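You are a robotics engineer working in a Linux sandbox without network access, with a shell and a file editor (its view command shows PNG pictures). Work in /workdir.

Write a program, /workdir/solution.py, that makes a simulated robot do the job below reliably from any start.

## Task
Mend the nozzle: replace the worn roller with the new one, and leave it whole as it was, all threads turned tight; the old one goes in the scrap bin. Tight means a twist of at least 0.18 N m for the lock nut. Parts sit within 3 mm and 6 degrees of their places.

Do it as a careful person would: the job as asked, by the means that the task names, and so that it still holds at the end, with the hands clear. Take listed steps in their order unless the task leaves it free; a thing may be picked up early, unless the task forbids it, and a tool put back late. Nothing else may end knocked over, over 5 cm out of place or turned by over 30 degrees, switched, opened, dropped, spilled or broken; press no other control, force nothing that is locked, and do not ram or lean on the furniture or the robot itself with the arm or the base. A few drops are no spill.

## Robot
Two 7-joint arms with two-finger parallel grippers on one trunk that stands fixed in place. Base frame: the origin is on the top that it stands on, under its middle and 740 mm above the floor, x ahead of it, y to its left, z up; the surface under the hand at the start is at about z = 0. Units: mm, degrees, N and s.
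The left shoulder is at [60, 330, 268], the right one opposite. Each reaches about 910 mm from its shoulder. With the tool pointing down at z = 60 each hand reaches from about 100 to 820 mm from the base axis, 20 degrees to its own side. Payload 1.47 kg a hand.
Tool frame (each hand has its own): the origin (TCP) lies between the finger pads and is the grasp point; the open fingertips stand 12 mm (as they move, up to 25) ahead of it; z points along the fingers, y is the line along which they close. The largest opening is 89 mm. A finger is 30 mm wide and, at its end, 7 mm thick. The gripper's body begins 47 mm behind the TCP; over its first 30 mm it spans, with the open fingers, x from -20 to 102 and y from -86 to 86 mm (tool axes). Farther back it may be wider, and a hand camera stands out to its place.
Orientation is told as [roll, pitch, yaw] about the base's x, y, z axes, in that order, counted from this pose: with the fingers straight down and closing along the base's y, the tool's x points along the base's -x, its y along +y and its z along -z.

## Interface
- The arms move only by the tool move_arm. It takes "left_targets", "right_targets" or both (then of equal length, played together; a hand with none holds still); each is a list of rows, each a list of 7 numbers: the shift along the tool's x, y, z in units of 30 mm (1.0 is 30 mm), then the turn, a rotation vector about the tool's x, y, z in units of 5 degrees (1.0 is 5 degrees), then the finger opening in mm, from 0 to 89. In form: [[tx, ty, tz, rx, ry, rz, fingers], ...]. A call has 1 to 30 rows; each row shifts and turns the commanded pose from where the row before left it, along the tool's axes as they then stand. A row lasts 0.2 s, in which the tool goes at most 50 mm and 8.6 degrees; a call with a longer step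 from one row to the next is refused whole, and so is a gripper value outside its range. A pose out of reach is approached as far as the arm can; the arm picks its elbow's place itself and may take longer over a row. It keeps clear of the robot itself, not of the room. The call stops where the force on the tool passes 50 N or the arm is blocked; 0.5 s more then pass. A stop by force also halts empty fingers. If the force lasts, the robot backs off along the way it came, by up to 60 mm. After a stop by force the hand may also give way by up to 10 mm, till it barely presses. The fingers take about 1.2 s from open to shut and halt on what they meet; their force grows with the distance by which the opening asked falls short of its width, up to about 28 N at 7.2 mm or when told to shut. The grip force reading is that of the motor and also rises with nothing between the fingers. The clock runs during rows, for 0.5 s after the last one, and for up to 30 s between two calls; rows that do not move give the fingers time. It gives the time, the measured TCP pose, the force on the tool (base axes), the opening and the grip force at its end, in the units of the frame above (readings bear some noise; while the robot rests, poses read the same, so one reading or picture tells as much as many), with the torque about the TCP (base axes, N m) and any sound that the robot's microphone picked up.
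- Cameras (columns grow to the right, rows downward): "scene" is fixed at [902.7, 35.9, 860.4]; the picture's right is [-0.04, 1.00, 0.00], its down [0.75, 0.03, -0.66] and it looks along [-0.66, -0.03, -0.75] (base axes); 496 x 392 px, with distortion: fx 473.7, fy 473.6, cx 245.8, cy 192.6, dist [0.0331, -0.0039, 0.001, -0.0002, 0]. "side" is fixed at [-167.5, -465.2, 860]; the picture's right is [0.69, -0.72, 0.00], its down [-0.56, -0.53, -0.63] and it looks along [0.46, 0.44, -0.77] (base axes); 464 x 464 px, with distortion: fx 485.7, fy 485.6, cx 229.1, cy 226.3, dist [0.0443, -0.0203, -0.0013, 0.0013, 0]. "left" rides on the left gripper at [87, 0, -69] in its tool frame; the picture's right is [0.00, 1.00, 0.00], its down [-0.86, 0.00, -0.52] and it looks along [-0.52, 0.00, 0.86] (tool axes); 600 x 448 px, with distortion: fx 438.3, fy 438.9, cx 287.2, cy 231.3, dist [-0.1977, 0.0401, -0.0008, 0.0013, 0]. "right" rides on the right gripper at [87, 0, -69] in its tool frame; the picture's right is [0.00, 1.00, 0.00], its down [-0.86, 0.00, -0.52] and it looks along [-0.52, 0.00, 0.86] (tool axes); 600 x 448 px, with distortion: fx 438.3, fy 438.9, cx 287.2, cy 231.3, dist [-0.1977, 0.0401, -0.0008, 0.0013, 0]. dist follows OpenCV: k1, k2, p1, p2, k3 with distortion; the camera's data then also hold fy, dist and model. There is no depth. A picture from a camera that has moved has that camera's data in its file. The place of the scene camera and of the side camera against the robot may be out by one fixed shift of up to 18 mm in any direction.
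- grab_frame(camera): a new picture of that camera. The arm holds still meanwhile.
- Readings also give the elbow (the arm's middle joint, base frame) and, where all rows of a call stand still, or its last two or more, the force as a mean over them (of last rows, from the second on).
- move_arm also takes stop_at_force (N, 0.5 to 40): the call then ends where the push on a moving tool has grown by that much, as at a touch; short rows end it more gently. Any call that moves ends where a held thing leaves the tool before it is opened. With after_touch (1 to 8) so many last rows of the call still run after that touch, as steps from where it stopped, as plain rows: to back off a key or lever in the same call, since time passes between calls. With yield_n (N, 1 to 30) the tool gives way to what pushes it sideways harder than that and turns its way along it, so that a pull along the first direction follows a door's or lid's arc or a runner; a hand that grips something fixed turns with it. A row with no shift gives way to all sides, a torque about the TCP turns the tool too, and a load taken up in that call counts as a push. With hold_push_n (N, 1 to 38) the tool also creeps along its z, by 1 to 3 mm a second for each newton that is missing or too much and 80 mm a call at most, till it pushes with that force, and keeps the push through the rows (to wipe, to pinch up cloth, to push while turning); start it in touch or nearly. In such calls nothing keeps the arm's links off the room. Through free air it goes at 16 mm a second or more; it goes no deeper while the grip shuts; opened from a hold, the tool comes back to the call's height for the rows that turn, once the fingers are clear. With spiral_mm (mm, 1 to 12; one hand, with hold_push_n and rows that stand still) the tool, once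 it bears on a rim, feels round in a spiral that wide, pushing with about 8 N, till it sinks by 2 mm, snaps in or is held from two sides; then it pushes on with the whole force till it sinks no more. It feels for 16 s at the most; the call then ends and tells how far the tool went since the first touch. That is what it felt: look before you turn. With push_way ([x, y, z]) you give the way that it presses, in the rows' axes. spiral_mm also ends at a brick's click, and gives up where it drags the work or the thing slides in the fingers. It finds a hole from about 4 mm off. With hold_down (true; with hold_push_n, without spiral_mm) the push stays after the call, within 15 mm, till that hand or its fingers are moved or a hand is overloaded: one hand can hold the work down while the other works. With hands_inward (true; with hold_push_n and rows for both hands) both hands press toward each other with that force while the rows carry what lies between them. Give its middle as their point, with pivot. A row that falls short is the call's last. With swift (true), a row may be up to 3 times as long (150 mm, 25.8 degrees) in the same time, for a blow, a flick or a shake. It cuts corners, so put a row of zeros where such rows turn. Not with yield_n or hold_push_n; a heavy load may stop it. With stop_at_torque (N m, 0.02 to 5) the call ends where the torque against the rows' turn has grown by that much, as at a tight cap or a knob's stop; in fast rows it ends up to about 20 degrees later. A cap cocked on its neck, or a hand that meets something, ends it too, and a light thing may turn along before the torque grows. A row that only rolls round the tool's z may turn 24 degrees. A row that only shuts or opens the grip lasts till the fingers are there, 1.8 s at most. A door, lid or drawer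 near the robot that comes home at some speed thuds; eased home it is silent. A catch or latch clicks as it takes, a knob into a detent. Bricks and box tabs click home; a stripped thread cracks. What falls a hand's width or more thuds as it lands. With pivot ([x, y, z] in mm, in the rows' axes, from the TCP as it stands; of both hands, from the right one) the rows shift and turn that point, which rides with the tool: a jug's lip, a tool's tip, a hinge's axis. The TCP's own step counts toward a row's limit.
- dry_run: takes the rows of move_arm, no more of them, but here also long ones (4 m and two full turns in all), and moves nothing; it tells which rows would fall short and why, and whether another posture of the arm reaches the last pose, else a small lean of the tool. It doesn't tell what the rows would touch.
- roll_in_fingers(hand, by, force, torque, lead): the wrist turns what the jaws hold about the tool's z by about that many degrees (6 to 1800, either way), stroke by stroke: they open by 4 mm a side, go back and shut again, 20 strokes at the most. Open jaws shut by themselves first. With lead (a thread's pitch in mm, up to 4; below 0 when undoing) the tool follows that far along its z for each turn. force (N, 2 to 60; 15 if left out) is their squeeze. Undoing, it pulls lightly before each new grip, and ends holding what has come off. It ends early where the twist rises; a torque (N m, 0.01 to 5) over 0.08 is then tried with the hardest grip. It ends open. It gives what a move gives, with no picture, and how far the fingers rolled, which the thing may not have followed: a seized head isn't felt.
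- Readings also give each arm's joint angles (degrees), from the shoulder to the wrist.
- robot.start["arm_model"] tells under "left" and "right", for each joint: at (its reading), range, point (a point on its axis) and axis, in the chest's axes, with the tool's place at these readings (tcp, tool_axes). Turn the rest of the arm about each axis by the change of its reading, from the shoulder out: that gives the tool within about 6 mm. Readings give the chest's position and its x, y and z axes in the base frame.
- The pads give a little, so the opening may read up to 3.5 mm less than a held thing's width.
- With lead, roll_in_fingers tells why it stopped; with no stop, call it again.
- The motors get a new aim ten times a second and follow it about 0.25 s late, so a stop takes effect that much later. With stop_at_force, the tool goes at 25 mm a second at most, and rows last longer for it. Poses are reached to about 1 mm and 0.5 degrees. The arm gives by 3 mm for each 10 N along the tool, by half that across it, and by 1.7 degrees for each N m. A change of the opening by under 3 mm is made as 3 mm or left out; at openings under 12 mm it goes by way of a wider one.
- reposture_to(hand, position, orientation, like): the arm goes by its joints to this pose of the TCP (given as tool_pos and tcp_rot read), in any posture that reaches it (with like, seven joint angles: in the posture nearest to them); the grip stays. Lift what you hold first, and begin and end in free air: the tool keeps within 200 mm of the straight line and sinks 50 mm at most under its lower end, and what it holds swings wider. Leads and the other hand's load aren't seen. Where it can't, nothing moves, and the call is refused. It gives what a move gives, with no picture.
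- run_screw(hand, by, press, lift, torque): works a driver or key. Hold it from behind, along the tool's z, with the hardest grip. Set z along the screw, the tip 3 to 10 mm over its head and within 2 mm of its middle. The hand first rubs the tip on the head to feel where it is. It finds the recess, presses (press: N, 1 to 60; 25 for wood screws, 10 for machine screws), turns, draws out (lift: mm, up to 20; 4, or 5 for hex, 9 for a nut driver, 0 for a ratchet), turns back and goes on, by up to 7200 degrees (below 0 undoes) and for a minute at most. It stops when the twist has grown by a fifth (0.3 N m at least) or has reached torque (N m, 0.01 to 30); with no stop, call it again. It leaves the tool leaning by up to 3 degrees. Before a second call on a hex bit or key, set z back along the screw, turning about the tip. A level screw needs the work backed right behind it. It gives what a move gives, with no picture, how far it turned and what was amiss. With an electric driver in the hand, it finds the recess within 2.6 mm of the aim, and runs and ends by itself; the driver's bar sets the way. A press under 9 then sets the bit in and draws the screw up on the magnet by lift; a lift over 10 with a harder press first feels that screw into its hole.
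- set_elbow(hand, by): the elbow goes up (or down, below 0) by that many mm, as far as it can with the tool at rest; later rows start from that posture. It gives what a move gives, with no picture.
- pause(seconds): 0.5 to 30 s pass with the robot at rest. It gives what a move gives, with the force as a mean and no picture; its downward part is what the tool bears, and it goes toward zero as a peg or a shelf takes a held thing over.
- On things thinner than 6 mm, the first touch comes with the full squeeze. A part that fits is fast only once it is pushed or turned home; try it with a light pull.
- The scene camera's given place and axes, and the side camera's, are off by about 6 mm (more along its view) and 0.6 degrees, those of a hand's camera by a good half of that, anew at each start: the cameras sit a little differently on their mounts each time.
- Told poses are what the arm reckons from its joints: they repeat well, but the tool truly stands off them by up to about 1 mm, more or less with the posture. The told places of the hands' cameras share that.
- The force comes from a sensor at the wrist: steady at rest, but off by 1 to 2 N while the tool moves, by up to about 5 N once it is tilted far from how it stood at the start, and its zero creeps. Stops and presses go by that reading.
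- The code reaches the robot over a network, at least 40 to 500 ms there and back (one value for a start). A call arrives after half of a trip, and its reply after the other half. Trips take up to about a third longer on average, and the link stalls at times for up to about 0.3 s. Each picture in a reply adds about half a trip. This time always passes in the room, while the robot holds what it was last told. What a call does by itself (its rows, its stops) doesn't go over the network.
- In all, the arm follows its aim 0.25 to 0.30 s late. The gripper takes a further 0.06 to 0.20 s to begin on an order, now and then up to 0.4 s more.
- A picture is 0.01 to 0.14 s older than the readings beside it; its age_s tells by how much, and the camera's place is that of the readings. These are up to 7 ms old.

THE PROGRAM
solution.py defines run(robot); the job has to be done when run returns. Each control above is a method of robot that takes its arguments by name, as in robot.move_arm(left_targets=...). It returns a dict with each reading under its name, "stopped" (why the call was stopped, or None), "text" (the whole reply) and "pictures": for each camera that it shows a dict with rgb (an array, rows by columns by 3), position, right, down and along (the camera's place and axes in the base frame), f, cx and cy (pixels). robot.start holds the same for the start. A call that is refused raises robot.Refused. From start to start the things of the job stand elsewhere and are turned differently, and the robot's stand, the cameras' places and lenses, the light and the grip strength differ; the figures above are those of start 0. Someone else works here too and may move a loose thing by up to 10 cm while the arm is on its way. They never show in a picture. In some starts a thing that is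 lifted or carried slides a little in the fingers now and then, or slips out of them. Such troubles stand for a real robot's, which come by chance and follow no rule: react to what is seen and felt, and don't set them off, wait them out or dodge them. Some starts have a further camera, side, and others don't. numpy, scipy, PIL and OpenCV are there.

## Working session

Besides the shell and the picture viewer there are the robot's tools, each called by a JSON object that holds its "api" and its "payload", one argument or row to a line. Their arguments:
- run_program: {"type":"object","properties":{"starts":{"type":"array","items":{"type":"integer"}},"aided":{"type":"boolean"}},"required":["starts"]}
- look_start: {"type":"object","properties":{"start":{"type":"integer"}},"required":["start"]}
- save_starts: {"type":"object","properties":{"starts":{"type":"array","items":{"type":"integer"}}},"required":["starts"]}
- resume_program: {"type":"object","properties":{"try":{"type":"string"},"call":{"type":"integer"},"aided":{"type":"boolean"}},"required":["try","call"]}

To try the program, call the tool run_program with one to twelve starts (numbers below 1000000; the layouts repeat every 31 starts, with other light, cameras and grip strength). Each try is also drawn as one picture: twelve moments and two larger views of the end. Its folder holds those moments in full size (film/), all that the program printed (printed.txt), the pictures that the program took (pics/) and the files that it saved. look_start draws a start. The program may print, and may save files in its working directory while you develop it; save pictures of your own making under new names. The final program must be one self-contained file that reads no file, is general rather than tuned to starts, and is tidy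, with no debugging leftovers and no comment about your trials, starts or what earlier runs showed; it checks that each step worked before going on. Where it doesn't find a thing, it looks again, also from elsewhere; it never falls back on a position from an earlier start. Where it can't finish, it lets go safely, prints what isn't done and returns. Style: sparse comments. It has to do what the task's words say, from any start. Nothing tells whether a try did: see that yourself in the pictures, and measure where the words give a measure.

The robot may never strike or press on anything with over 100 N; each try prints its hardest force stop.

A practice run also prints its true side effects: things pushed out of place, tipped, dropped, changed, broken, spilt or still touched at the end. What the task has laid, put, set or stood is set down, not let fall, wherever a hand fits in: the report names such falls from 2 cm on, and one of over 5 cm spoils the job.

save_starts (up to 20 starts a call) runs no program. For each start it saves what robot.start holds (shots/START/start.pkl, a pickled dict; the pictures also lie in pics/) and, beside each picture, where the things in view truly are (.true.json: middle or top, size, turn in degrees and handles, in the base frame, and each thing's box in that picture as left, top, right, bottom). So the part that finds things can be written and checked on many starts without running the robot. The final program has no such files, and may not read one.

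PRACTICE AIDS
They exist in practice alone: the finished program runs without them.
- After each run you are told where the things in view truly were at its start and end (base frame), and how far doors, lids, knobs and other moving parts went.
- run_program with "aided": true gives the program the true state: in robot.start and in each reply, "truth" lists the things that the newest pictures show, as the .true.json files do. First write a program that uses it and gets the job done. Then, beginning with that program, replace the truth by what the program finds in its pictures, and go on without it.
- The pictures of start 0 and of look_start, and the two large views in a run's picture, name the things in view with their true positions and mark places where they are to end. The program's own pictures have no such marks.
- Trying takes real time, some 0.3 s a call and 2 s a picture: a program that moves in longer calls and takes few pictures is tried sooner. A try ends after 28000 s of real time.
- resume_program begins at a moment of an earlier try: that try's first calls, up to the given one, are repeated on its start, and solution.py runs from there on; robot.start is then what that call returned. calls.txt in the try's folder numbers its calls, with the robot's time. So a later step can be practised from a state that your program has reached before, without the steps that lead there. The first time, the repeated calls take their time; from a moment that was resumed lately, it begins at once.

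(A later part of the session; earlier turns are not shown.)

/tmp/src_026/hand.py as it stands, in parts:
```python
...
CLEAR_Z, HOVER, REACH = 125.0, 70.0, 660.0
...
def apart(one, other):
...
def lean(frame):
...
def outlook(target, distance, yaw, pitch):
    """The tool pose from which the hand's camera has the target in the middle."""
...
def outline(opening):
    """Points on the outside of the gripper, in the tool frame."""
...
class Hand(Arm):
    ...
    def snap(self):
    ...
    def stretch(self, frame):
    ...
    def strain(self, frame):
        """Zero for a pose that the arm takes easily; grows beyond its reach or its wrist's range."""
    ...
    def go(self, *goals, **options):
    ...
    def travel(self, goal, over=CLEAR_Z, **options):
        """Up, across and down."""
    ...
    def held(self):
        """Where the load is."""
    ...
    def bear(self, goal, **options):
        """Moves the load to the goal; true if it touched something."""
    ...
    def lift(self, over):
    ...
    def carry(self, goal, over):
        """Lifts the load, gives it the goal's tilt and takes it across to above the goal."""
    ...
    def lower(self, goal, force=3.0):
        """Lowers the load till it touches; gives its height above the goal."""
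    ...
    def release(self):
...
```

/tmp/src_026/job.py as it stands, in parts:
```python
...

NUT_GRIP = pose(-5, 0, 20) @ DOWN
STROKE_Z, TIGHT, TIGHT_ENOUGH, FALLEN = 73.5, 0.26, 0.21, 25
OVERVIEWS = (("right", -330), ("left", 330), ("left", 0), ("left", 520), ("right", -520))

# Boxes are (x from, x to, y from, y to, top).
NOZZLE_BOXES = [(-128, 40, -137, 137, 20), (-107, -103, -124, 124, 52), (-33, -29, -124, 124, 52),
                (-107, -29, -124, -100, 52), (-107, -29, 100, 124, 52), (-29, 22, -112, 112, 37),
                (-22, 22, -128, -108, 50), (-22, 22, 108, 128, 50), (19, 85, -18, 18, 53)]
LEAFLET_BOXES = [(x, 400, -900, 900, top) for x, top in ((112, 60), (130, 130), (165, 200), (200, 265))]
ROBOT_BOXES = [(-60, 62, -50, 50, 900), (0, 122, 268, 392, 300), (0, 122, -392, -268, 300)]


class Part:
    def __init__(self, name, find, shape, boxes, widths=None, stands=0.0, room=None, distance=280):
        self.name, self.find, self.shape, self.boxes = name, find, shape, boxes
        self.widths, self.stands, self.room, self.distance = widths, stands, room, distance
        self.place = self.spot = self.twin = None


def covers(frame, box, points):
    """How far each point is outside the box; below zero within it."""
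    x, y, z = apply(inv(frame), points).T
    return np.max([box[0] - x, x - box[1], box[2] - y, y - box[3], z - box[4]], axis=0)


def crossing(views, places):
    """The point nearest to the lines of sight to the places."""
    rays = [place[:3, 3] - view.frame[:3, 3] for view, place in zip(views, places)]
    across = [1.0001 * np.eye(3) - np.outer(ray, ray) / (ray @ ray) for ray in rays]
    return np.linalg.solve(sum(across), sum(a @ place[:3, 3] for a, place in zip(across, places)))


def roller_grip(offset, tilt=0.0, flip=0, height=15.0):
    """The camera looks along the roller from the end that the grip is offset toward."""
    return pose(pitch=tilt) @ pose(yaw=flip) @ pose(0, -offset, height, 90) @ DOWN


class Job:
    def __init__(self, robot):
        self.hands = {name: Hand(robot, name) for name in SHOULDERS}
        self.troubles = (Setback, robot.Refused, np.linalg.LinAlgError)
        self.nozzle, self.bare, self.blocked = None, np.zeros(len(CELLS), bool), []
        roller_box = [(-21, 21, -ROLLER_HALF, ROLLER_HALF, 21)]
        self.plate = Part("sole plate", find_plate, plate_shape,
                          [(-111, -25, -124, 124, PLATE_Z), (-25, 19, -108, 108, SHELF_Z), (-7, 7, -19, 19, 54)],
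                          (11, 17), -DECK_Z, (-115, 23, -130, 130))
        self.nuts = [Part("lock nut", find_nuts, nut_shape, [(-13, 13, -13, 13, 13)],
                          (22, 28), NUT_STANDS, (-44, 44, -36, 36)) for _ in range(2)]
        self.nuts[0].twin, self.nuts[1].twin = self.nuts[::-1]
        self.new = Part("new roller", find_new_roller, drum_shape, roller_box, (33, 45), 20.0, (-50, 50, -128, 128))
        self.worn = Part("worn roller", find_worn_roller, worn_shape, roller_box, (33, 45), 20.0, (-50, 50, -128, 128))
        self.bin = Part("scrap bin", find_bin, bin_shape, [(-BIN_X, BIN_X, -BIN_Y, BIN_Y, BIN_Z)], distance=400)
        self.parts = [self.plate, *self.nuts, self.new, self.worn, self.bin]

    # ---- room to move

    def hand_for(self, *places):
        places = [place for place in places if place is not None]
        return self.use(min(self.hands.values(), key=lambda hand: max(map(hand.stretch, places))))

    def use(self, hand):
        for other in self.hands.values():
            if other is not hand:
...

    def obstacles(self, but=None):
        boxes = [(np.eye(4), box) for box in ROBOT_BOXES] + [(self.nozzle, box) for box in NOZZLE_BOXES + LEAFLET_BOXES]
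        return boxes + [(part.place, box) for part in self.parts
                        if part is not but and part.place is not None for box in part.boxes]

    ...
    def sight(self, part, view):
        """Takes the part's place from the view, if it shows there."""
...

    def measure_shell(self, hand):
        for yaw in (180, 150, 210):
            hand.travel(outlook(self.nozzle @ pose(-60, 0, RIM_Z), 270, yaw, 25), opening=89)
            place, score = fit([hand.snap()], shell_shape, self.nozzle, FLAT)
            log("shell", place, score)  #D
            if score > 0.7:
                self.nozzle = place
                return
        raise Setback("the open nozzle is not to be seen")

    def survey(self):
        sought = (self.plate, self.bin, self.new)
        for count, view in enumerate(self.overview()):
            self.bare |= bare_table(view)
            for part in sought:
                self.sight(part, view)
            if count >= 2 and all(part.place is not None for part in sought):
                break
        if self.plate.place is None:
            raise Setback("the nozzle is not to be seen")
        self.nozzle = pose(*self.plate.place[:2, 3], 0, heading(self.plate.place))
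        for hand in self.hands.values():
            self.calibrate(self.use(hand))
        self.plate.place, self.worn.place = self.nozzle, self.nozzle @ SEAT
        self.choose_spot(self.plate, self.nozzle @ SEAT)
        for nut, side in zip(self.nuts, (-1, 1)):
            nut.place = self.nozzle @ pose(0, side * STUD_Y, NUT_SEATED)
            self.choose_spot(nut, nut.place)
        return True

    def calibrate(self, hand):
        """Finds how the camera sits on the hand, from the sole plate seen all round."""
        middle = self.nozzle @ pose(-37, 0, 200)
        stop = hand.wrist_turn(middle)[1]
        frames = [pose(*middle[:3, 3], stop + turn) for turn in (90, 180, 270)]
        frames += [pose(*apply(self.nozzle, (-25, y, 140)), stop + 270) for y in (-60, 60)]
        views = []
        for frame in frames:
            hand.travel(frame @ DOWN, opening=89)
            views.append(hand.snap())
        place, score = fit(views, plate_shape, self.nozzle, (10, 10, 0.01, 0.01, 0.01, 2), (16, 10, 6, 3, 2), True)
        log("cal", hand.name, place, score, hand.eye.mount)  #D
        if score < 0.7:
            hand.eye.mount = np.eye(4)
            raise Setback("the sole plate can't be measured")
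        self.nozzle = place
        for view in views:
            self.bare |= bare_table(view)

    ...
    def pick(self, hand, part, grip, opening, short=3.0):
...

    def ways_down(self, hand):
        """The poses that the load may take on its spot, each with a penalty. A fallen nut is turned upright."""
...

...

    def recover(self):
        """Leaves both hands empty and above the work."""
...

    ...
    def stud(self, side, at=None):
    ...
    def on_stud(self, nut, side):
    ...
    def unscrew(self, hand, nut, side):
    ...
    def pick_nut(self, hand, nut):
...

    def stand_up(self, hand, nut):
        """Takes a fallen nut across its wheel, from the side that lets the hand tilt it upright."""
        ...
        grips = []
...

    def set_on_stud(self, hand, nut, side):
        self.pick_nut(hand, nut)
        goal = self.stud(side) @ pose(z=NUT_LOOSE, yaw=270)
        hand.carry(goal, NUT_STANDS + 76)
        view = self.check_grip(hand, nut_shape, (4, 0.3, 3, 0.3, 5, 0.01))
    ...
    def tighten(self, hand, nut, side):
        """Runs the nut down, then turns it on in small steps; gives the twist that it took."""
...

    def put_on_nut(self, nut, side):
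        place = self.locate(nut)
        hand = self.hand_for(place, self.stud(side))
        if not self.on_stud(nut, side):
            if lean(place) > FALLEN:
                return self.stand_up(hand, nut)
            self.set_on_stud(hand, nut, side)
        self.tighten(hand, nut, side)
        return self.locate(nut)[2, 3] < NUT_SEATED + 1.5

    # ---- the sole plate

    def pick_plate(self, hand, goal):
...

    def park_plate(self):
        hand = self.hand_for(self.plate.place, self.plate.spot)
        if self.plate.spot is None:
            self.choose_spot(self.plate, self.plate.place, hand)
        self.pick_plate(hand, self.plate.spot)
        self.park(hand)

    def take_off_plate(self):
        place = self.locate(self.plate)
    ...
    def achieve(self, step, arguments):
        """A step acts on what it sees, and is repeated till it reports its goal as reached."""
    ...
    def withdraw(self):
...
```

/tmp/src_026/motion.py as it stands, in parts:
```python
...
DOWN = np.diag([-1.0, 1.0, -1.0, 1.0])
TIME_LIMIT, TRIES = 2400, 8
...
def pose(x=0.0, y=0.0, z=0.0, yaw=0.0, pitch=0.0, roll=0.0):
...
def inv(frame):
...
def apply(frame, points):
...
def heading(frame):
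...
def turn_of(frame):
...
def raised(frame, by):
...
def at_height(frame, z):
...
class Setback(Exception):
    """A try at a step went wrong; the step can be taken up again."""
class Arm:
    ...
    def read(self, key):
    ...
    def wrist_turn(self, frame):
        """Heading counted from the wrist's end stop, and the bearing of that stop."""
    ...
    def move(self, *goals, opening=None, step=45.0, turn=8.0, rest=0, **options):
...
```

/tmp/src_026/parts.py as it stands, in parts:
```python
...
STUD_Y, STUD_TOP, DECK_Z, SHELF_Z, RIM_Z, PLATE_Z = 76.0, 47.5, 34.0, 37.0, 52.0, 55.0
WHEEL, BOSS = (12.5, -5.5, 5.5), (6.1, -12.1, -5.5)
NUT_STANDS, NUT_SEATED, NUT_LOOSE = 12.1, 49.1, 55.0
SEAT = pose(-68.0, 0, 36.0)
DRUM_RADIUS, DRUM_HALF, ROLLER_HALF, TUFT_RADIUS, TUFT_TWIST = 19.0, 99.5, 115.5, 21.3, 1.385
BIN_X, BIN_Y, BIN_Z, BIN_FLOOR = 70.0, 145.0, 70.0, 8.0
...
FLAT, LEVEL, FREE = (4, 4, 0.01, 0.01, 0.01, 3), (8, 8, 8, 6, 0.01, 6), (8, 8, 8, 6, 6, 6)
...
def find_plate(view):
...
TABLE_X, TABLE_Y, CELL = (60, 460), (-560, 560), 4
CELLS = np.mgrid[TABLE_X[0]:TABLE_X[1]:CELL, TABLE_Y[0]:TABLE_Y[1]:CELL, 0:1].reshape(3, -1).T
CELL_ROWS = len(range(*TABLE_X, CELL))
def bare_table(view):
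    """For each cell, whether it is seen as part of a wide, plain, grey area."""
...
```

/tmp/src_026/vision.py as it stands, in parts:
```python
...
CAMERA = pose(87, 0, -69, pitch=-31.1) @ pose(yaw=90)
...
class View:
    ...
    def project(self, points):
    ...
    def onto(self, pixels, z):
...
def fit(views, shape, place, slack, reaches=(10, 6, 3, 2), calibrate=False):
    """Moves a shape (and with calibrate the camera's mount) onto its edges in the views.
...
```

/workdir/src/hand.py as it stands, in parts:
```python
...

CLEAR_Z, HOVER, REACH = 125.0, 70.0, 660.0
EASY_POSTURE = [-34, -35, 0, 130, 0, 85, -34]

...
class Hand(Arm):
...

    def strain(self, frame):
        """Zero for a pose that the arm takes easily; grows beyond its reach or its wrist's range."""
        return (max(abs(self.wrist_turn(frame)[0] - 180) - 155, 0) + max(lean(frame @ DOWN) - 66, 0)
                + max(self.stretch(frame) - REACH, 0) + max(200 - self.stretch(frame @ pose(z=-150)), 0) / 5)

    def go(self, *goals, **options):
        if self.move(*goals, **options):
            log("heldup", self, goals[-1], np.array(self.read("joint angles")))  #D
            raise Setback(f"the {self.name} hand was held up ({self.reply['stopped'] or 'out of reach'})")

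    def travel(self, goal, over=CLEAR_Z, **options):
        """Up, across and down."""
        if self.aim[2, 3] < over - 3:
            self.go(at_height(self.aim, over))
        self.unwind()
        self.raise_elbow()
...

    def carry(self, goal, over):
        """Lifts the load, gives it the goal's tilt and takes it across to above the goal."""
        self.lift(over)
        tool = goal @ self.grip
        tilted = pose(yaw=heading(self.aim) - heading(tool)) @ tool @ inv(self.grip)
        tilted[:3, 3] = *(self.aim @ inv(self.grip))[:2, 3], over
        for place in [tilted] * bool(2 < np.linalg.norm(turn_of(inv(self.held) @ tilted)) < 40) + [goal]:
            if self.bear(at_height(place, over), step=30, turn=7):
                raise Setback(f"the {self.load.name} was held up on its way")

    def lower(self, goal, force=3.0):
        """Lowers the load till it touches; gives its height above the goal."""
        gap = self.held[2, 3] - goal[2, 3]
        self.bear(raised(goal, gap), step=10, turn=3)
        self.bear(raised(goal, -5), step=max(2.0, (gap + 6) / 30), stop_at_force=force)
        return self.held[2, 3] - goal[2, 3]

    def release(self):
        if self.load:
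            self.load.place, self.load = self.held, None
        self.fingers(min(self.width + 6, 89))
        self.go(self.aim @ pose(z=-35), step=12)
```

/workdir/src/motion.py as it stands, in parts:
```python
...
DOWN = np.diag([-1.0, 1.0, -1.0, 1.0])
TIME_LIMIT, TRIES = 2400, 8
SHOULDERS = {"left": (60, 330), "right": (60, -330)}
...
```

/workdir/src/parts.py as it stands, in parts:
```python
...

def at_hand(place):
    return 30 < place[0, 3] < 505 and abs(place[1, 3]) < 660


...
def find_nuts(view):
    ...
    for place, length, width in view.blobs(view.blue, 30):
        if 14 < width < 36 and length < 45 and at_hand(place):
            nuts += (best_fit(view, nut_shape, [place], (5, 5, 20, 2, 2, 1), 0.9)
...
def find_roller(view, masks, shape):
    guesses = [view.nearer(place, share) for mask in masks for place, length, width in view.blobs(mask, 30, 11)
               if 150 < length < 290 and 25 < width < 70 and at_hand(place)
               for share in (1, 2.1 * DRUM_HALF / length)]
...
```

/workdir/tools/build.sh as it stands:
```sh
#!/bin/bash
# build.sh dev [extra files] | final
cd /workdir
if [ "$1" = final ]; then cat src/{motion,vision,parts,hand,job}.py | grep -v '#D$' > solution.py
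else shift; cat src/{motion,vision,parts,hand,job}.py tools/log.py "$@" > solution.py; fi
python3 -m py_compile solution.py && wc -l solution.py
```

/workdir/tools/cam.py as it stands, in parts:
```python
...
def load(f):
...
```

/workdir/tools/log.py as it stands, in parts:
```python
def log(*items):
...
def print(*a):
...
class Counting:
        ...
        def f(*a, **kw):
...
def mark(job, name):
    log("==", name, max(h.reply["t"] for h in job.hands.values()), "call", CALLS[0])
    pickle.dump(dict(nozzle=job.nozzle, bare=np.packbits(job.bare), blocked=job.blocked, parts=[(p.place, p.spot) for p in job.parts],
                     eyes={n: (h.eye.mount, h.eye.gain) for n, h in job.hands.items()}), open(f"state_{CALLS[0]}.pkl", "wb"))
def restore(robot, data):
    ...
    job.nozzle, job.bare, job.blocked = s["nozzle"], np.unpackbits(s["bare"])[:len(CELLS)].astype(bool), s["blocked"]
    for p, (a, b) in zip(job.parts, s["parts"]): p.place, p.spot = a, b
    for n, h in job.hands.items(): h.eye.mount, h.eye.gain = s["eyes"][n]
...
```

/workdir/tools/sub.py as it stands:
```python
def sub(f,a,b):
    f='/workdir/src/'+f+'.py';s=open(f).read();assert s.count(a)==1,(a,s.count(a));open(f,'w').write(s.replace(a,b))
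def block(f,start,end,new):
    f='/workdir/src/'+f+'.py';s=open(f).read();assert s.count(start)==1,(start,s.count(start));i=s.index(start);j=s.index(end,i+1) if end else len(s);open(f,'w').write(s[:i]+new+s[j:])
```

```bash
cd /workdir; python3 - <<'E'
exec(open('tools/sub.py').read())
sub('motion','TIME_LIMIT, TRIES = 2400, 8','TIME_LIMIT, TRIES = 3000, 14')

# parts
sub('parts','''def at_hand(place):
    return 30 < place[0, 3] < 505 and abs(place[1, 3]) < 660
''','''def nut_height(slant):
    """How high the wheel's middle is when the nut touches the table at that slant."""
    sine, cosine = math.sin(math.radians(slant)), math.cos(math.radians(slant))
    return max(radius * sine - z * cosine for radius, *ends in (WHEEL, BOSS) for z in ends)


def at_hand(place, farthest):
    return 30 < place[0, 3] < farthest and abs(place[1, 3]) < 760
''')
sub('parts','length < 45 and at_hand(place):','length < 45 and at_hand(place, 720):')
sub('parts','25 < width < 70 and at_hand(place)','25 < width < 70 and at_hand(place, 505)')

# hand
sub('hand','CLEAR_Z, HOVER, REACH = 125.0, 70.0, 660.0','CLEAR_Z, HOVER, REACH = 125.0, 70.0, 660.0\nLEAFLET_X, LEAFLET_CLEAR_Z = 440.0, 300.0')
block('hand','    def strain(self, frame):','    def go(','''    def strain(self, frame):
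        """Zero for a pose that the arm takes easily; grows beyond its reach or its joints' ranges."""
        wrist = frame @ pose(z=-247)
        span = math.hypot(self.stretch(wrist) - 76, wrist[2, 3] - 268)
        return (max(abs(self.wrist_turn(frame)[0] - 180) - 155, 0) + max(lean(frame @ DOWN) - 62, 0)
                + max(self.stretch(frame) - REACH, span - 640, 0)
                + max(200 - self.stretch(frame @ pose(z=-150)), 165 - span, 0) / 5)

''')
sub('hand','''        """Up, across and down."""
''','''        """Up, across and down."""
        if max(self.aim[0, 3], goal[0, 3]) > LEAFLET_X:
            over = max(over, LEAFLET_CLEAR_Z)
''')
block('hand','    def carry(self, goal, over):','    def lower(','''    def carry(self, goal, over):
        """Lifts the load, gives it the goal's tilt and takes it across to above the goal."""
        self.lift(over)
        tool = goal @ self.grip
        tilted = pose(yaw=heading(self.aim) - heading(tool)) @ tool @ inv(self.grip)
        tilted[:3, 3] = *(self.aim @ inv(self.grip))[:2, 3], over
        self.convey(*[tilted] * bool(2 < np.linalg.norm(turn_of(inv(self.held) @ tilted)) < 40), goal, over=over)

    def carry_then_tilt(self, goal, over):
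        """Takes the load to above the goal with the tool upright, and only there turns and tilts it."""
        self.lift(over)
        yaws = self.wrist_turn(self.aim)[0] + self.wrist_turn(goal)[1], heading(goal @ self.grip)
        upright = [pose(*goal[:3, 3], yaw) @ DOWN @ inv(self.grip) for yaw in yaws]
        self.convey(*[pose(*goal[:3, 3] - place[:3, 3]) @ place for place in upright], goal, over=over)

    def convey(self, *places, over):
        for place in places:
            if self.bear(at_height(place, over), step=self.load.pace, turn=7):
                raise Setback(f"the {self.load.name} was held up on its way")

''')

# job
block('job','NUT_GRIP = pose(','def covers(','''NUT_GRIP = pose(-5, 0, 20) @ DOWN
STROKE_Z, TIGHT, TIGHT_ENOUGH, FALLEN = 73.5, 0.26, 0.21, 25
OVERVIEWS = (("right", -330, 180), ("left", 330, 180), ("left", 0, 180), ("left", 520, 180), ("right", -520, 180),
             ("right", -450, 90), ("right", -250, 270), ("left", 450, 270), ("left", 250, 90))

# Boxes are (x from, x to, y from, y to, top).
NOZZLE_BOXES = [(-130, 40, -137, 137, 20), (-107, -103, -124, 124, 52), (-33, -29, -124, 124, 52),
                (-107, -29, -124, -100, 52), (-107, -29, 100, 124, 52), (-29, 22, -112, 112, 37),
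                (-22, 22, -128, -108, 50), (-22, 22, 108, 128, 50), (19, 85, -18, 18, 53)]
ROBOT_BOXES = [(-60, 62, -50, 50, 900), (0, 122, 268, 392, 300), (0, 122, -392, -268, 300)]
LEAFLET_FOOT, LEAFLET_STEPS = 112, ((0, 60), (18, 130), (53, 200), (88, 265))


class Part:
    def __init__(self, name, find, shape, boxes, room, widths=None, stands=0.0, distance=280, pace=30):
        self.name, self.find, self.shape, self.boxes, self.room = name, find, shape, boxes, room
        self.widths, self.stands, self.distance, self.pace = widths, stands, distance, pace
        self.place = self.view = None

    @property
    def footing(self):
        """The frame of its boxes, which stand upright however the part lies."""
        return self.place if lean(self.place) < FALLEN else pose(*self.place[:3, 3], heading(self.place))

    @property
    def middle(self):
        x0, x1, y0, y1, top = self.boxes[0]
        return self.footing @ pose((x0 + x1) / 2, (y0 + y1) / 2, top / 2)

    def hides(self, view, place):
        """Whether what shows at that place in the view is this part."""
        if self.place is None:
            return False
        point = view.onto(view.project(place[None, :3, 3]), self.middle[2, 3])
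        return covers(self.footing, self.boxes[0], point)[0] < 4


def leaflet_boxes(foot, y0=-900, y1=900):
    return [(foot + x, 500, y0, y1, top) for x, top in LEAFLET_STEPS]


''')
sub('job','''class Job:
''','''def stray_nut_grip(slant, yaw=0, pitch=-18):
    """A grip on a nut that lies at that slant, with the fingertips just above what it lies on."""
    tool = pose(yaw=yaw, pitch=pitch) @ pose(2 if slant > 135 and pitch < 0 else -3, 0, 21) @ DOWN
    tool = raised(tool, max(0.7 - nut_height(slant) - apply(tool, outline(36))[:, 2].min(), 0))
    return pose(pitch=slant) @ tool


class Job:
''')
block('job','        roller_box = [','    # ---- room to move','''        roller = [(-21, 21, -ROLLER_HALF, ROLLER_HALF, 21)], (-50, 50, -128, 128), (33, 45), 20.0
        self.plate = Part("sole plate", find_plate, plate_shape,
                          [(-111, -25, -124, 124, PLATE_Z), (-25, 19, -108, 108, SHELF_Z), (-7, 7, -19, 19, 54)],
                          (-121, 29, -134, 134), (11, 17), -DECK_Z)
        self.nuts = [Part("lock nut", find_nuts, nut_shape, [(-13, 13, -13, 13, 13)],
                          (-44, 44, -38, 38), (15, 28), NUT_STANDS, pace=14) for _ in range(2)]
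        self.new = Part("new roller", find_new_roller, drum_shape, *roller)
        self.worn = Part("worn roller", find_worn_roller, worn_shape, *roller)
        self.bin = Part("scrap bin", find_bin, bin_shape, [(-BIN_X, BIN_X, -BIN_Y, BIN_Y, BIN_Z)],
                        (-BIN_X, BIN_X, -BIN_Y, BIN_Y), distance=400)
        self.parts = [self.plate, *self.nuts, self.new, self.worn, self.bin]

''')
sub('job','''        places = [place for place in places if place is not None]
''','')
block('job','    def obstacles(','    def measure_shell(','''    def others(self, but):
        return [part for part in self.parts if part is not but and part.place is not None]

    def obstacles(self, but=None):
        """Boxes round everything but one part. Where that lies far out, the leaflet may be behind or beside it."""
        x, y, _ = apply(inv(self.nozzle), but.place[:3, 3]) if but else (0, 0, 0)
        leaflet = leaflet_boxes(max(LEAFLET_FOOT, x + 25))
        if x > LEAFLET_FOOT:
            leaflet += leaflet_boxes(LEAFLET_FOOT, *((-900, y - 25) if y > 0 else (y + 25, 900)))
        return ([(np.eye(4), box) for box in ROBOT_BOXES] + [(self.nozzle, box) for box in NOZZLE_BOXES + leaflet]
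                + [(part.footing, box) for part in self.others(but) for box in part.boxes])

    def gap(self, points, but=None):
        return min(covers(where, box, points).min() for where, box in self.obstacles(but))

    def cost(self, hand, frame, opening, but=None, margin=8.0):
        """Zero for a tool pose within reach and with a margin to everything around."""
        points = apply(frame, outline(opening))
        gap = self.gap(points, but)
        return max(margin - gap, 0) + 4 * max(-gap, -3 - points[:, 2].min(), 0) + hand.strain(frame)

    def headroom(self, hand, goal):
        """The height at which the load clears what lies on its way."""
        if hand.load not in self.nuts:
            return hand.load.stands + BIN_Z + 6
        way = np.linspace(hand.held[:3, 3], goal[:3, 3], 40) * [1, 1, 0]
        tops = [where[2, 3] + box[4] for where, box in self.obstacles(hand.load) if covers(where, box, way).min() < 35]
        return NUT_STANDS + np.clip(max(tops, default=0), 15, BIN_Z) + 7

    def spots(self, hand, part):
        """Free patches of table for the part, each with a penalty for being far off or not seen to be bare."""
        taken = self.obstacles(part) + self.blocked + [(other.footing, (*other.room, 99)) for other in self.others(part)]
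        free = np.all([covers(where, box, CELLS) > 0 for where, box in taken], axis=0)
        doubt = np.where(free, 6.0 * ~self.bare, 1e6).reshape(CELL_ROWS, -1)
        doubt[[0, -1]] = doubt[:, [0, -1]] = 1e6
        x0, x1, y0, y1 = part.room
        spots = []
        for yaw, size in ((0, (y1 - y0, x1 - x0)), (90, (x1 - x0, y1 - y0))):
            cost = cv2.boxFilter(doubt, -1, [round(side / CELL) | 1 for side in size], normalize=False).ravel()
            cost += np.linalg.norm(CELLS[:, :2] - part.middle[:2, 3], axis=1) + yaw
            for _ in range(10):
                cell = CELLS[cost.argmin()]
                spot = pose(*cell, yaw) @ pose(-(x0 + x1) / 2, 0, part.stands)
                spots += [(spot, cost.min() / 40)] * bool(cost.min() < 1e5 and hand.stretch(spot) < REACH)
                cost[np.linalg.norm(CELLS - cell, axis=1) < 60] = 1e6
        if not spots:
            raise Setback(f"there is no room to put the {part.name} down")
        return spots

    # ---- looking

    def overview(self):
        for name, y, yaw in OVERVIEWS:
            hand = self.use(self.hands[name])
            hand.travel(pose(365, y, 398, yaw, 9) @ DOWN, over=398, opening=89)
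            yield hand.snap()

    def outlooks(self, hand, part):
        """Poses that show the part's place along up to four clearly different, free lines of sight."""
        def trouble(frame):
            hidden = self.gap(apply(frame @ CAMERA, np.outer(np.arange(-90, -10, 5), [0, 0, 1]))
                              + part.middle[:3, 3] - (frame @ CAMERA)[:3, 3], part)
            return (20 * self.cost(hand, frame, 89, margin=25) + 20 * np.clip(10 - hidden, 0, 20)
                    + abs(hand.wrist_turn(frame)[0] - hand.wrist_turn(hand.aim)[0]))

        frames = [(outlook(part.middle, farther * part.distance, yaw, pitch), penalty) for yaw in range(0, 360, 15)
                  for farther, pitch, penalty in ((1, 8, 0), (1.4, 8, 250), (1, 30, 300), (1.6, 8, 400))]
        chosen = []
        for frame, _ in sorted(frames, key=lambda f: trouble(f[0]) + f[1]):
            if (all(lean(inv(frame @ CAMERA) @ other @ CAMERA) > 21 for other in chosen)
                    and self.cost(hand, frame, 89, margin=10) < 4):
                chosen.append(frame)
        return chosen[:4]

    def sightings(self, part, view):
        alike = [other for other in (*self.nuts, self.new) if part in self.nuts and other is not part]
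        return [place for place in part.find(view) if not any(other.hides(view, place) for other in alike)]

    def locate(self, part):
        """Measures the part from two sides; where it isn't any more, searches the whole table."""
        last, refuted = part.place, []
        if last is not None and self.measure(part):
            return part.place
        for view in self.overview():
            for place in self.sightings(part, view):
                log("hint", part.name, place)  #D
                if all(apart(place, other) > 40 for other in refuted):
                    part.place = place
                    if self.measure(part):
                        return part.place
                    refuted.append(place)
        part.place = last
        raise Setback(f"the {part.name} is not to be seen")

    def measure(self, part, again=True):
        hand, before = self.hand_for(part.place), part.place
        views, places = [], []
        for frame in self.outlooks(hand, part):
            hand.travel(frame, opening=89)
            view = hand.snap()
            found = self.sightings(part, view)
            if not found:
                log("unseen", part.name, hand)  #D
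                continue
            views, places = views[-1:] + [view], places[-1:] + [min(found, key=lambda place: apart(place, before))]
            if len(views) == 2:
                guesses = [pose(*(crossing(views, places) - place[:3, 3])) @ place for place in (*places, before)]
                fits = [fit(views, part.shape, guess, FREE if part in self.nuts else LEVEL) for guess in guesses]
                place, score = max(fits, key=lambda f: f[1] + 0.1 * (lean(inv(before) @ f[0]) < 20))
                log("loc", part.name, place, score, view)  #D
                drawn = place[0, 3] > LEAFLET_X + 20 and place[2, 3] > part.stands + 12
                if score > 0.55 and not drawn:
                    part.place, part.view = place, view
                    return True
        if again and places and apart(places[-1], before) > 40:
            part.place = places[-1]
            return self.measure(part, again=False)
        return False

''')
block('job','    def survey(self):','    def calibrate(','''    def survey(self):
        sought, seen = (self.plate, self.bin, self.new), {}
        for count, view in enumerate(self.overview()):
            self.bare |= bare_table(view)
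            seen.update({part: view for part in sought if part.find(view)})
            if count >= 2 and len(seen) == len(sought):
                break
        if self.plate not in seen:
            raise Setback("the nozzle is not to be seen")
        place = find_plate(seen.pop(self.plate))[0]
        self.nozzle = pose(*place[:2, 3], 0, heading(place))
        for hand in self.hands.values():
            self.calibrate(self.use(hand))
        for part, view in seen.items():
            part.place = next(iter(part.find(view)), None)
        self.plate.place, self.worn.place = self.nozzle, self.nozzle @ SEAT
        for nut, side in zip(self.nuts, (-1, 1)):
            nut.place = self.nozzle @ pose(0, side * STUD_Y, NUT_SEATED)
        return True

''')
block('job','    def ways_down(','    def recover(','''    def ways_down(self, hand, spot):
        """The poses that the load may take on a spot, each with a penalty."""
        part = hand.load
        if part in self.nuts and lean(part.place) > FALLEN:
            return self.ways_upright(hand, spot)
        step = 360 if part is self.plate else 15 if part in self.nuts else 180
        goals = [spot @ pose(yaw=yaw) for yaw in range(0, 360, step)]
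        return [(goal, abs(hand.wrist_turn(goal @ hand.grip)[0] - hand.wrist_turn(hand.aim)[0]) / 90) for goal in goals]

    def ways_upright(self, hand, spot):
        """Slants from which a fallen nut settles nearer to upright; the arm tilts most easily sideways."""
        ways = []
        for yaw, slant in itertools.product(range(0, 360, 30), (0, 13, 46, 90, 103, 180)):
            goal = at_height(spot, nut_height(slant)) @ pose(yaw=yaw, pitch=-slant)
            if lean(goal @ hand.grip @ DOWN) < 70:
                next_grip = self.cost(hand, goal @ stray_nut_grip(slant), 36, hand.load) if slant > FALLEN else 0
                ways.append((goal, slant / 6 + next_grip + abs(abs(hand.wrist_turn(goal)[0] - 180) - 90) / 20))
        return ways

    def park(self, hand, stray=False):
        """Sets the load down on a free spot nearby."""
        part = hand.load
        for _ in range(3):
            ways = [(self.cost(hand, goal @ hand.grip, hand.bite + 7, part) + penalty + far, goal, spot)
                    for spot, far in self.spots(hand, part) for goal, penalty in self.ways_down(hand, spot)]
            cost, goal, spot = min(ways, key=lambda way: way[0])
            (hand.carry_then_tilt if stray else hand.carry)(goal, self.headroom(hand, goal))
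            gap = hand.lower(goal)
            log("park", part.name, gap, hand, goal, cost, lean(hand.tool @ DOWN), np.array(hand.read("joint angles")))  #D
            if gap < 12:
                return hand.release()
            self.blocked.append((spot, (*np.multiply(part.room, 0.5), 99)))
        raise Setback(f"the {part.name} can't be put down")

''')
block('job','    def stand_up(','    def set_on_stud(','''    def fetch_nut(self, nut):
        """Brings a stray nut into the open, and turns it as far upright as one grip allows."""
        hand, (x, y, z) = self.hand_for(nut.place), nut.place[:3, 3]
        slant = lean(nut.place) if z > 8.8 else 180
        slant = 0 if slant < FALLEN else 180 if slant > 180 - FALLEN else slant
        z = nut_height(slant) if z < nut_height(slant) + 4 else z
        tilts = ((-18, 0 if slant else 7), (0, 4), (20, 6), (35, 8))
        if slant % 180:
            yaws = [(math.degrees(math.atan2(*-nut.place[1::-1, 2])), turn) for turn in range(0, 360, 90)]
        else:
            yaws = [(yaw, 0) for yaw in range(0, 360, 15)]
        ways = [(pose(x, y, z, yaw, -slant), stray_nut_grip(slant, turn, pitch), penalty + 4 * bool(turn))
                for yaw, turn in yaws for pitch, penalty in tilts if pitch >= 0 or not turn]
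        nut.place, grip, _ = min(ways, key=lambda way: self.cost(hand, way[0] @ way[1], 36, nut) + way[2])
        log("fetch", slant, nut.place @ grip @ DOWN, self.cost(hand, nut.place @ grip, 36, nut))  #D
        self.pick(hand, nut, grip, 36)
        self.park(hand, stray=True)

    def take_off_nut(self, nut, side):
        if self.locate(nut)[2, 3] < 25:
            return True
        if not self.on_stud(nut, side):
            return self.fetch_nut(nut)
        hand = self.hand_for(nut.place)
        self.unscrew(hand, nut, side)
        self.park(hand)

''')
sub('job','hand.carry(goal, NUT_STANDS + 76)','hand.carry(goal, self.headroom(hand, goal))')
block('job','    def put_on_nut(','    # ---- the sole plate','''    def put_on_nut(self, nut, side):
        place = self.locate(nut)
        in_the_open = lean(place) < FALLEN and place[2, 3] > 8.8 and self.gap(place[None, :3, 3], nut) > 28
        if not in_the_open and not self.on_stud(nut, side):
            return self.fetch_nut(nut)
        hand = self.hand_for(place, self.stud(side))
        if not self.on_stud(nut, side):
            self.set_on_stud(hand, nut, side)
        self.tighten(hand, nut, side)
        return self.locate(nut)[2, 3] < NUT_SEATED + 1.5

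''')
block('job','    def park_plate(','    def take_off_plate(','''    def park_plate(self):
        hand = self.hand_for(self.plate.place)
        self.pick_plate(hand, min(self.spots(hand, self.plate), key=lambda spot: spot[1])[0])
        self.park(hand)

''')
s=open('tools/log.py').read()
s=s.replace('parts=[(p.place, p.spot) for p in job.parts]','parts=[(p.place, None) for p in job.parts]').replace('p.place, p.spot = a, b','p.place = a')
open('tools/log.py','w').write(s)
E
grep -n "spot\b\|twin\|\.sight(" src/job.py | head -40; tools/build.sh dev
```

```text
141:                spot = pose(*cell, yaw) @ pose(-(x0 + x1) / 2, 0, part.stands)
142:                spots += [(spot, cost.min() / 40)] * bool(cost.min() < 1e5 and hand.stretch(spot) < REACH)
313:    def ways_down(self, hand, spot):
314:        """The poses that the load may take on a spot, each with a penalty."""
317:            return self.ways_upright(hand, spot)
319:        goals = [spot @ pose(yaw=yaw) for yaw in range(0, 360, step)]
322:    def ways_upright(self, hand, spot):
326:            goal = at_height(spot, nut_height(slant)) @ pose(yaw=yaw, pitch=-slant)
333:        """Sets the load down on a free spot nearby."""
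336:            ways = [(self.cost(hand, goal @ hand.grip, hand.bite + 7, part) + penalty + far, goal, spot)
337:                    for spot, far in self.spots(hand, part) for goal, penalty in self.ways_down(hand, spot)]
338:            cost, goal, spot = min(ways, key=lambda way: way[0])
344:            self.blocked.append((spot, (*np.multiply(part.room, 0.5), 99)))
509:        self.pick_plate(hand, min(self.spots(hand, self.plate), key=lambda spot: spot[1])[0])
1397 solution.py
```

```bash
cd /workdir; cat > tools/drops.py <<'E'


class Dropped(Exception): pass
def true_nuts(robot, tag):
    out = {}
    for cam in ("scene", "side"):
        try: T = robot.grab_frame(camera=cam)["truth"]
        except Exception: continue
        for t in (T["things"] if isinstance(T, dict) else T):
            if t["name"] == "lock nut": out[tuple(t["centre"])] = t["tilt"]
    log("TRUE", tag, out)
def run(robot):
    robot = Counting(robot)
    job = Job(robot)
    rng = np.random.default_rng(int(abs(robot.start["left_tool_pos"][0]) * 10))
    def set_on_stud(hand, nut, side):
        job.pick_nut(hand, nut)
        goal = job.stud(side) @ pose(z=NUT_LOOSE, yaw=270)
        over = job.headroom(hand, goal)
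        hand.lift(over)
        share = rng.uniform(0, 0.8)
        start = hand.held
        at = lambda s: pose(*(start[:3, 3] + s * (at_height(goal, over)[:3, 3] - start[:3, 3])), heading(start))
        if share > 0.1: hand.bear(at(share), step=14)
        hand.move(at(min(1, share + 0.3)) @ hand.grip, opening=34, step=14)
        raise Dropped
    job.set_on_stud = set_on_stud
    job.achieve(job.survey, ())
    order = list(zip(job.nuts, (-1, 1)))[::rng.choice([1, -1])]
    drops = 0
    for nut, side in order:
        if drops >= 5: break
        job.achieve(job.take_off_nut, (nut, side)); mark(job, "off")
        while drops < 6:
            try:
                for n in range(7):
                    try: job.put_on_nut(nut, side)
                    except job.troubles as trouble:
                        print(f"Setback: {trouble}."); job.recover()
                    true_nuts(robot, "after")
                print("LOST"); break
            except Dropped:
                drops += 1
                job.recover(); robot.pause(seconds=4)
                true_nuts(robot, f"drop {drops}"); mark(job, "dropped")
    job.withdraw()
E
tools/build.sh dev tools/drops.py
```

```text
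1443 solution.py
```

{"api": "run_program", "payload": {
  "starts": [3,4,8,21],
  "aided": true
}}

```text
start 3: the program ran to its end; ended at 1027 s after 566 calls; force stops 0; side effects: none; picture: runs/027_start3/film.png
truly, at the start (base frame, mm): new roller middle [146.0, -141.0, 20.0], turned -101.0 degrees; sole plate middle [306.0, -130.0, 45.0], turned -90.0 degrees; lock nut middle [352.0, -54.0, 46.0], turned -90.0 degrees; lock nut middle [352.0, -206.0, 46.0], turned -90.0 degrees; worn roller middle [284.0, -130.0, 36.0], turned -90.0 degrees; scrap bin top [265.0, 195.0, 8.0], turned -90.0 degrees; leaflet middle [592.0, -260.0, 133.0], turned -79.0 degrees; turbo nozzle middle [338.0, -130.0, 31.0], turned -90.0 degrees; scrap bin middle [265.0, 195.0, 35.0], turned -90.0 degrees
truly, at the end (base frame, mm): new roller middle [146.0, -141.0, 20.0], turned -101.0 degrees; sole plate middle [306.0, -130.0, 45.0], turned -90.0 degrees; lock nut middle [360.0, 41.0, 9.0], turned -149.0 degrees; lock nut middle [353.0, -205.0, 46.0], turned -90.0 degrees; worn roller middle [285.0, -130.0, 36.0], turned -90.0 degrees; scrap bin top [265.0, 195.0, 8.0], turned -90.0 degrees; scrap bin middle [265.0, 195.0, 35.0], turned -90.0 degrees
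Setback: the lock nut slipped out of the fingers.
Setback: the lock nut slipped out of the fingers.
Setback: the lock nut has moved.
Setback: the fingers missed the lock nut.
Setback: the fingers can't get at the lock nut.
Setback: the fingers can't get at the lock nut.
Setback: the fingers can't get at the lock nut.

start 4: the program ran to its end; ended at 958 s after 439 calls; force stops 1, the hardest at 50 N; side effects: none; picture: runs/027_start4/film.png
truly, at the start (base frame, mm): new roller middle [231.0, -198.0, 24.0], turned 45.0 degrees; sole plate middle [306.0, 70.0, 45.0], turned -90.0 degrees; lock nut middle [352.0, 146.0, 46.0], turned -90.0 degrees; lock nut middle [352.0, -6.0, 46.0], turned -90.0 degrees; worn roller middle [284.0, 70.0, 36.0], turned -90.0 degrees; scrap bin top [265.0, 395.0, 8.0], turned -90.0 degrees; leaflet middle [589.0, -41.0, 133.0], turned -94.0 degrees; scrap bin middle [265.0, 395.0, 35.0], turned -90.0 degrees; turbo nozzle middle [339.0, 70.0, 31.0], turned -90.0 degrees
truly, at the end (base frame, mm): new roller middle [231.0, -202.0, 24.0], turned 50.0 degrees; sole plate middle [306.0, 70.0, 45.0], turned -90.0 degrees; lock nut middle [352.0, 146.0, 46.0], turned -90.0 degrees; lock nut middle [360.0, -154.0, 9.0], turned 5.0 degrees; worn roller middle [284.0, 70.0, 36.0], turned -90.0 degrees; scrap bin top [265.0, 395.0, 8.0], turned -90.0 degrees; scrap bin middle [265.0, 395.0, 35.0], turned -90.0 degrees
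Setback: the lock nut slipped out of the fingers.
Setback: the lock nut was held up on its way.
Setback: the fingers missed the lock nut.

start 8: the program ran to its end; ended at 999 s after 531 calls; force stops 1, the hardest at 50 N; side effects: none; picture: runs/027_start8/film.png
truly, at the start (base frame, mm): new roller middle [226.0, -470.0, 24.0], turned 162.0 degrees; sole plate middle [306.0, -130.0, 45.0], turned -90.0 degrees; lock nut middle [352.0, -54.0, 46.0], turned -90.0 degrees; lock nut middle [352.0, -206.0, 46.0], turned -90.0 degrees; worn roller middle [284.0, -130.0, 36.0], turned -90.0 degrees; leaflet middle [603.0, -71.0, 133.0], turned -97.0 degrees; turbo nozzle middle [339.0, -130.0, 31.0], turned -90.0 degrees; scrap bin middle [265.0, 195.0, 35.0], turned -90.0 degrees
truly, at the end (base frame, mm): new roller middle [226.0, -470.0, 24.0], turned 162.0 degrees; sole plate middle [309.0, -131.0, 54.0], turned -90.0 degrees; lock nut middle [152.0, 26.0, 13.0], turned 21.0 degrees; lock nut middle [485.0, -167.0, 9.0], turned -38.0 degrees; worn roller middle [285.0, -131.0, 36.0], turned -90.0 degrees; scrap bin top [265.0, 195.0, 8.0], turned -90.0 degrees; turbo nozzle middle [339.0, -131.0, 31.0], turned -90.0 degrees; scrap bin middle [265.0, 195.0, 35.0], turned -90.0 degrees; leaflet middle [605.0, -70.0, 133.0], turned -96.0 degrees
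Setback: the lock nut has moved.
Setback: the fingers can't get at the lock nut.
Setback: the fingers can't get at the lock nut.
Setback: the fingers can't get at the lock nut.
Setback: the fingers can't get at the lock nut.
Setback: the fingers can't get at the lock nut.
Setback: the fingers can't get at the lock nut.
Setback: the fingers can't get at the lock nut.
Setback: the fingers can't get at the lock nut.
Setback: the fingers missed the lock nut.
LOST
Setback: the lock nut was held up on its way.
Setback: the right hand was held up (out of reach).
Setback: the right hand was held up (out of reach).
Setback: the right hand was held up (out of reach).
Setback: the right hand was held up (out of reach).
Setback: the right hand was held up (out of reach).
LOST

start 21: the program ran to its end; ended at 1438 s after 775 calls; force stops 0; side effects: none; picture: runs/027_start21/film.png
truly, at the start (base frame, mm): new roller middle [295.0, -324.0, 23.0], turned -150.0 degrees; sole plate middle [306.0, -30.0, 45.0], turned -90.0 degrees; lock nut middle [352.0, 46.0, 46.0], turned -90.0 degrees; lock nut middle [352.0, -106.0, 46.0], turned -90.0 degrees; worn roller middle [284.0, -30.0, 36.0], turned -90.0 degrees; scrap bin top [265.0, 295.0, 8.0], turned -90.0 degrees; leaflet middle [580.0, 48.0, 133.0], turned -85.0 degrees; turbo nozzle middle [338.0, -30.0, 31.0], turned -90.0 degrees; scrap bin middle [265.0, 295.0, 35.0], turned -90.0 degrees
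truly, at the end (base frame, mm): new roller middle [295.0, -324.0, 23.0], turned -150.0 degrees; sole plate middle [306.0, -29.0, 45.0], turned -90.0 degrees; lock nut middle [342.0, 36.0, 51.0], turned 95.0 degrees; worn roller middle [285.0, -29.0, 36.0], turned -90.0 degrees; scrap bin top [265.0, 295.0, 8.0], turned -90.0 degrees; scrap bin middle [265.0, 295.0, 35.0], turned -90.0 degrees
Setback: the lock nut is not to be seen.
Setback: the lock nut is not to be seen.
Setback: the lock nut is not to be seen.
Setback: the lock nut is not to be seen.
Setback: the lock nut is not to be seen.
Setback: the lock nut is not to be seen.
Setback: the lock nut is not to be seen.
LOST
Setback: the fingers can't get at the lock nut.
Setback: the fingers can't get at the lock nut.
Setback: the fingers can't get at the lock nut.
Setback: the fingers can't get at the lock nut.
Setback: the fingers can't get at the lock nut.
Setback: the fingers can't get at the lock nut.
Setback: the fingers can't get at the lock nut.
LOST
```

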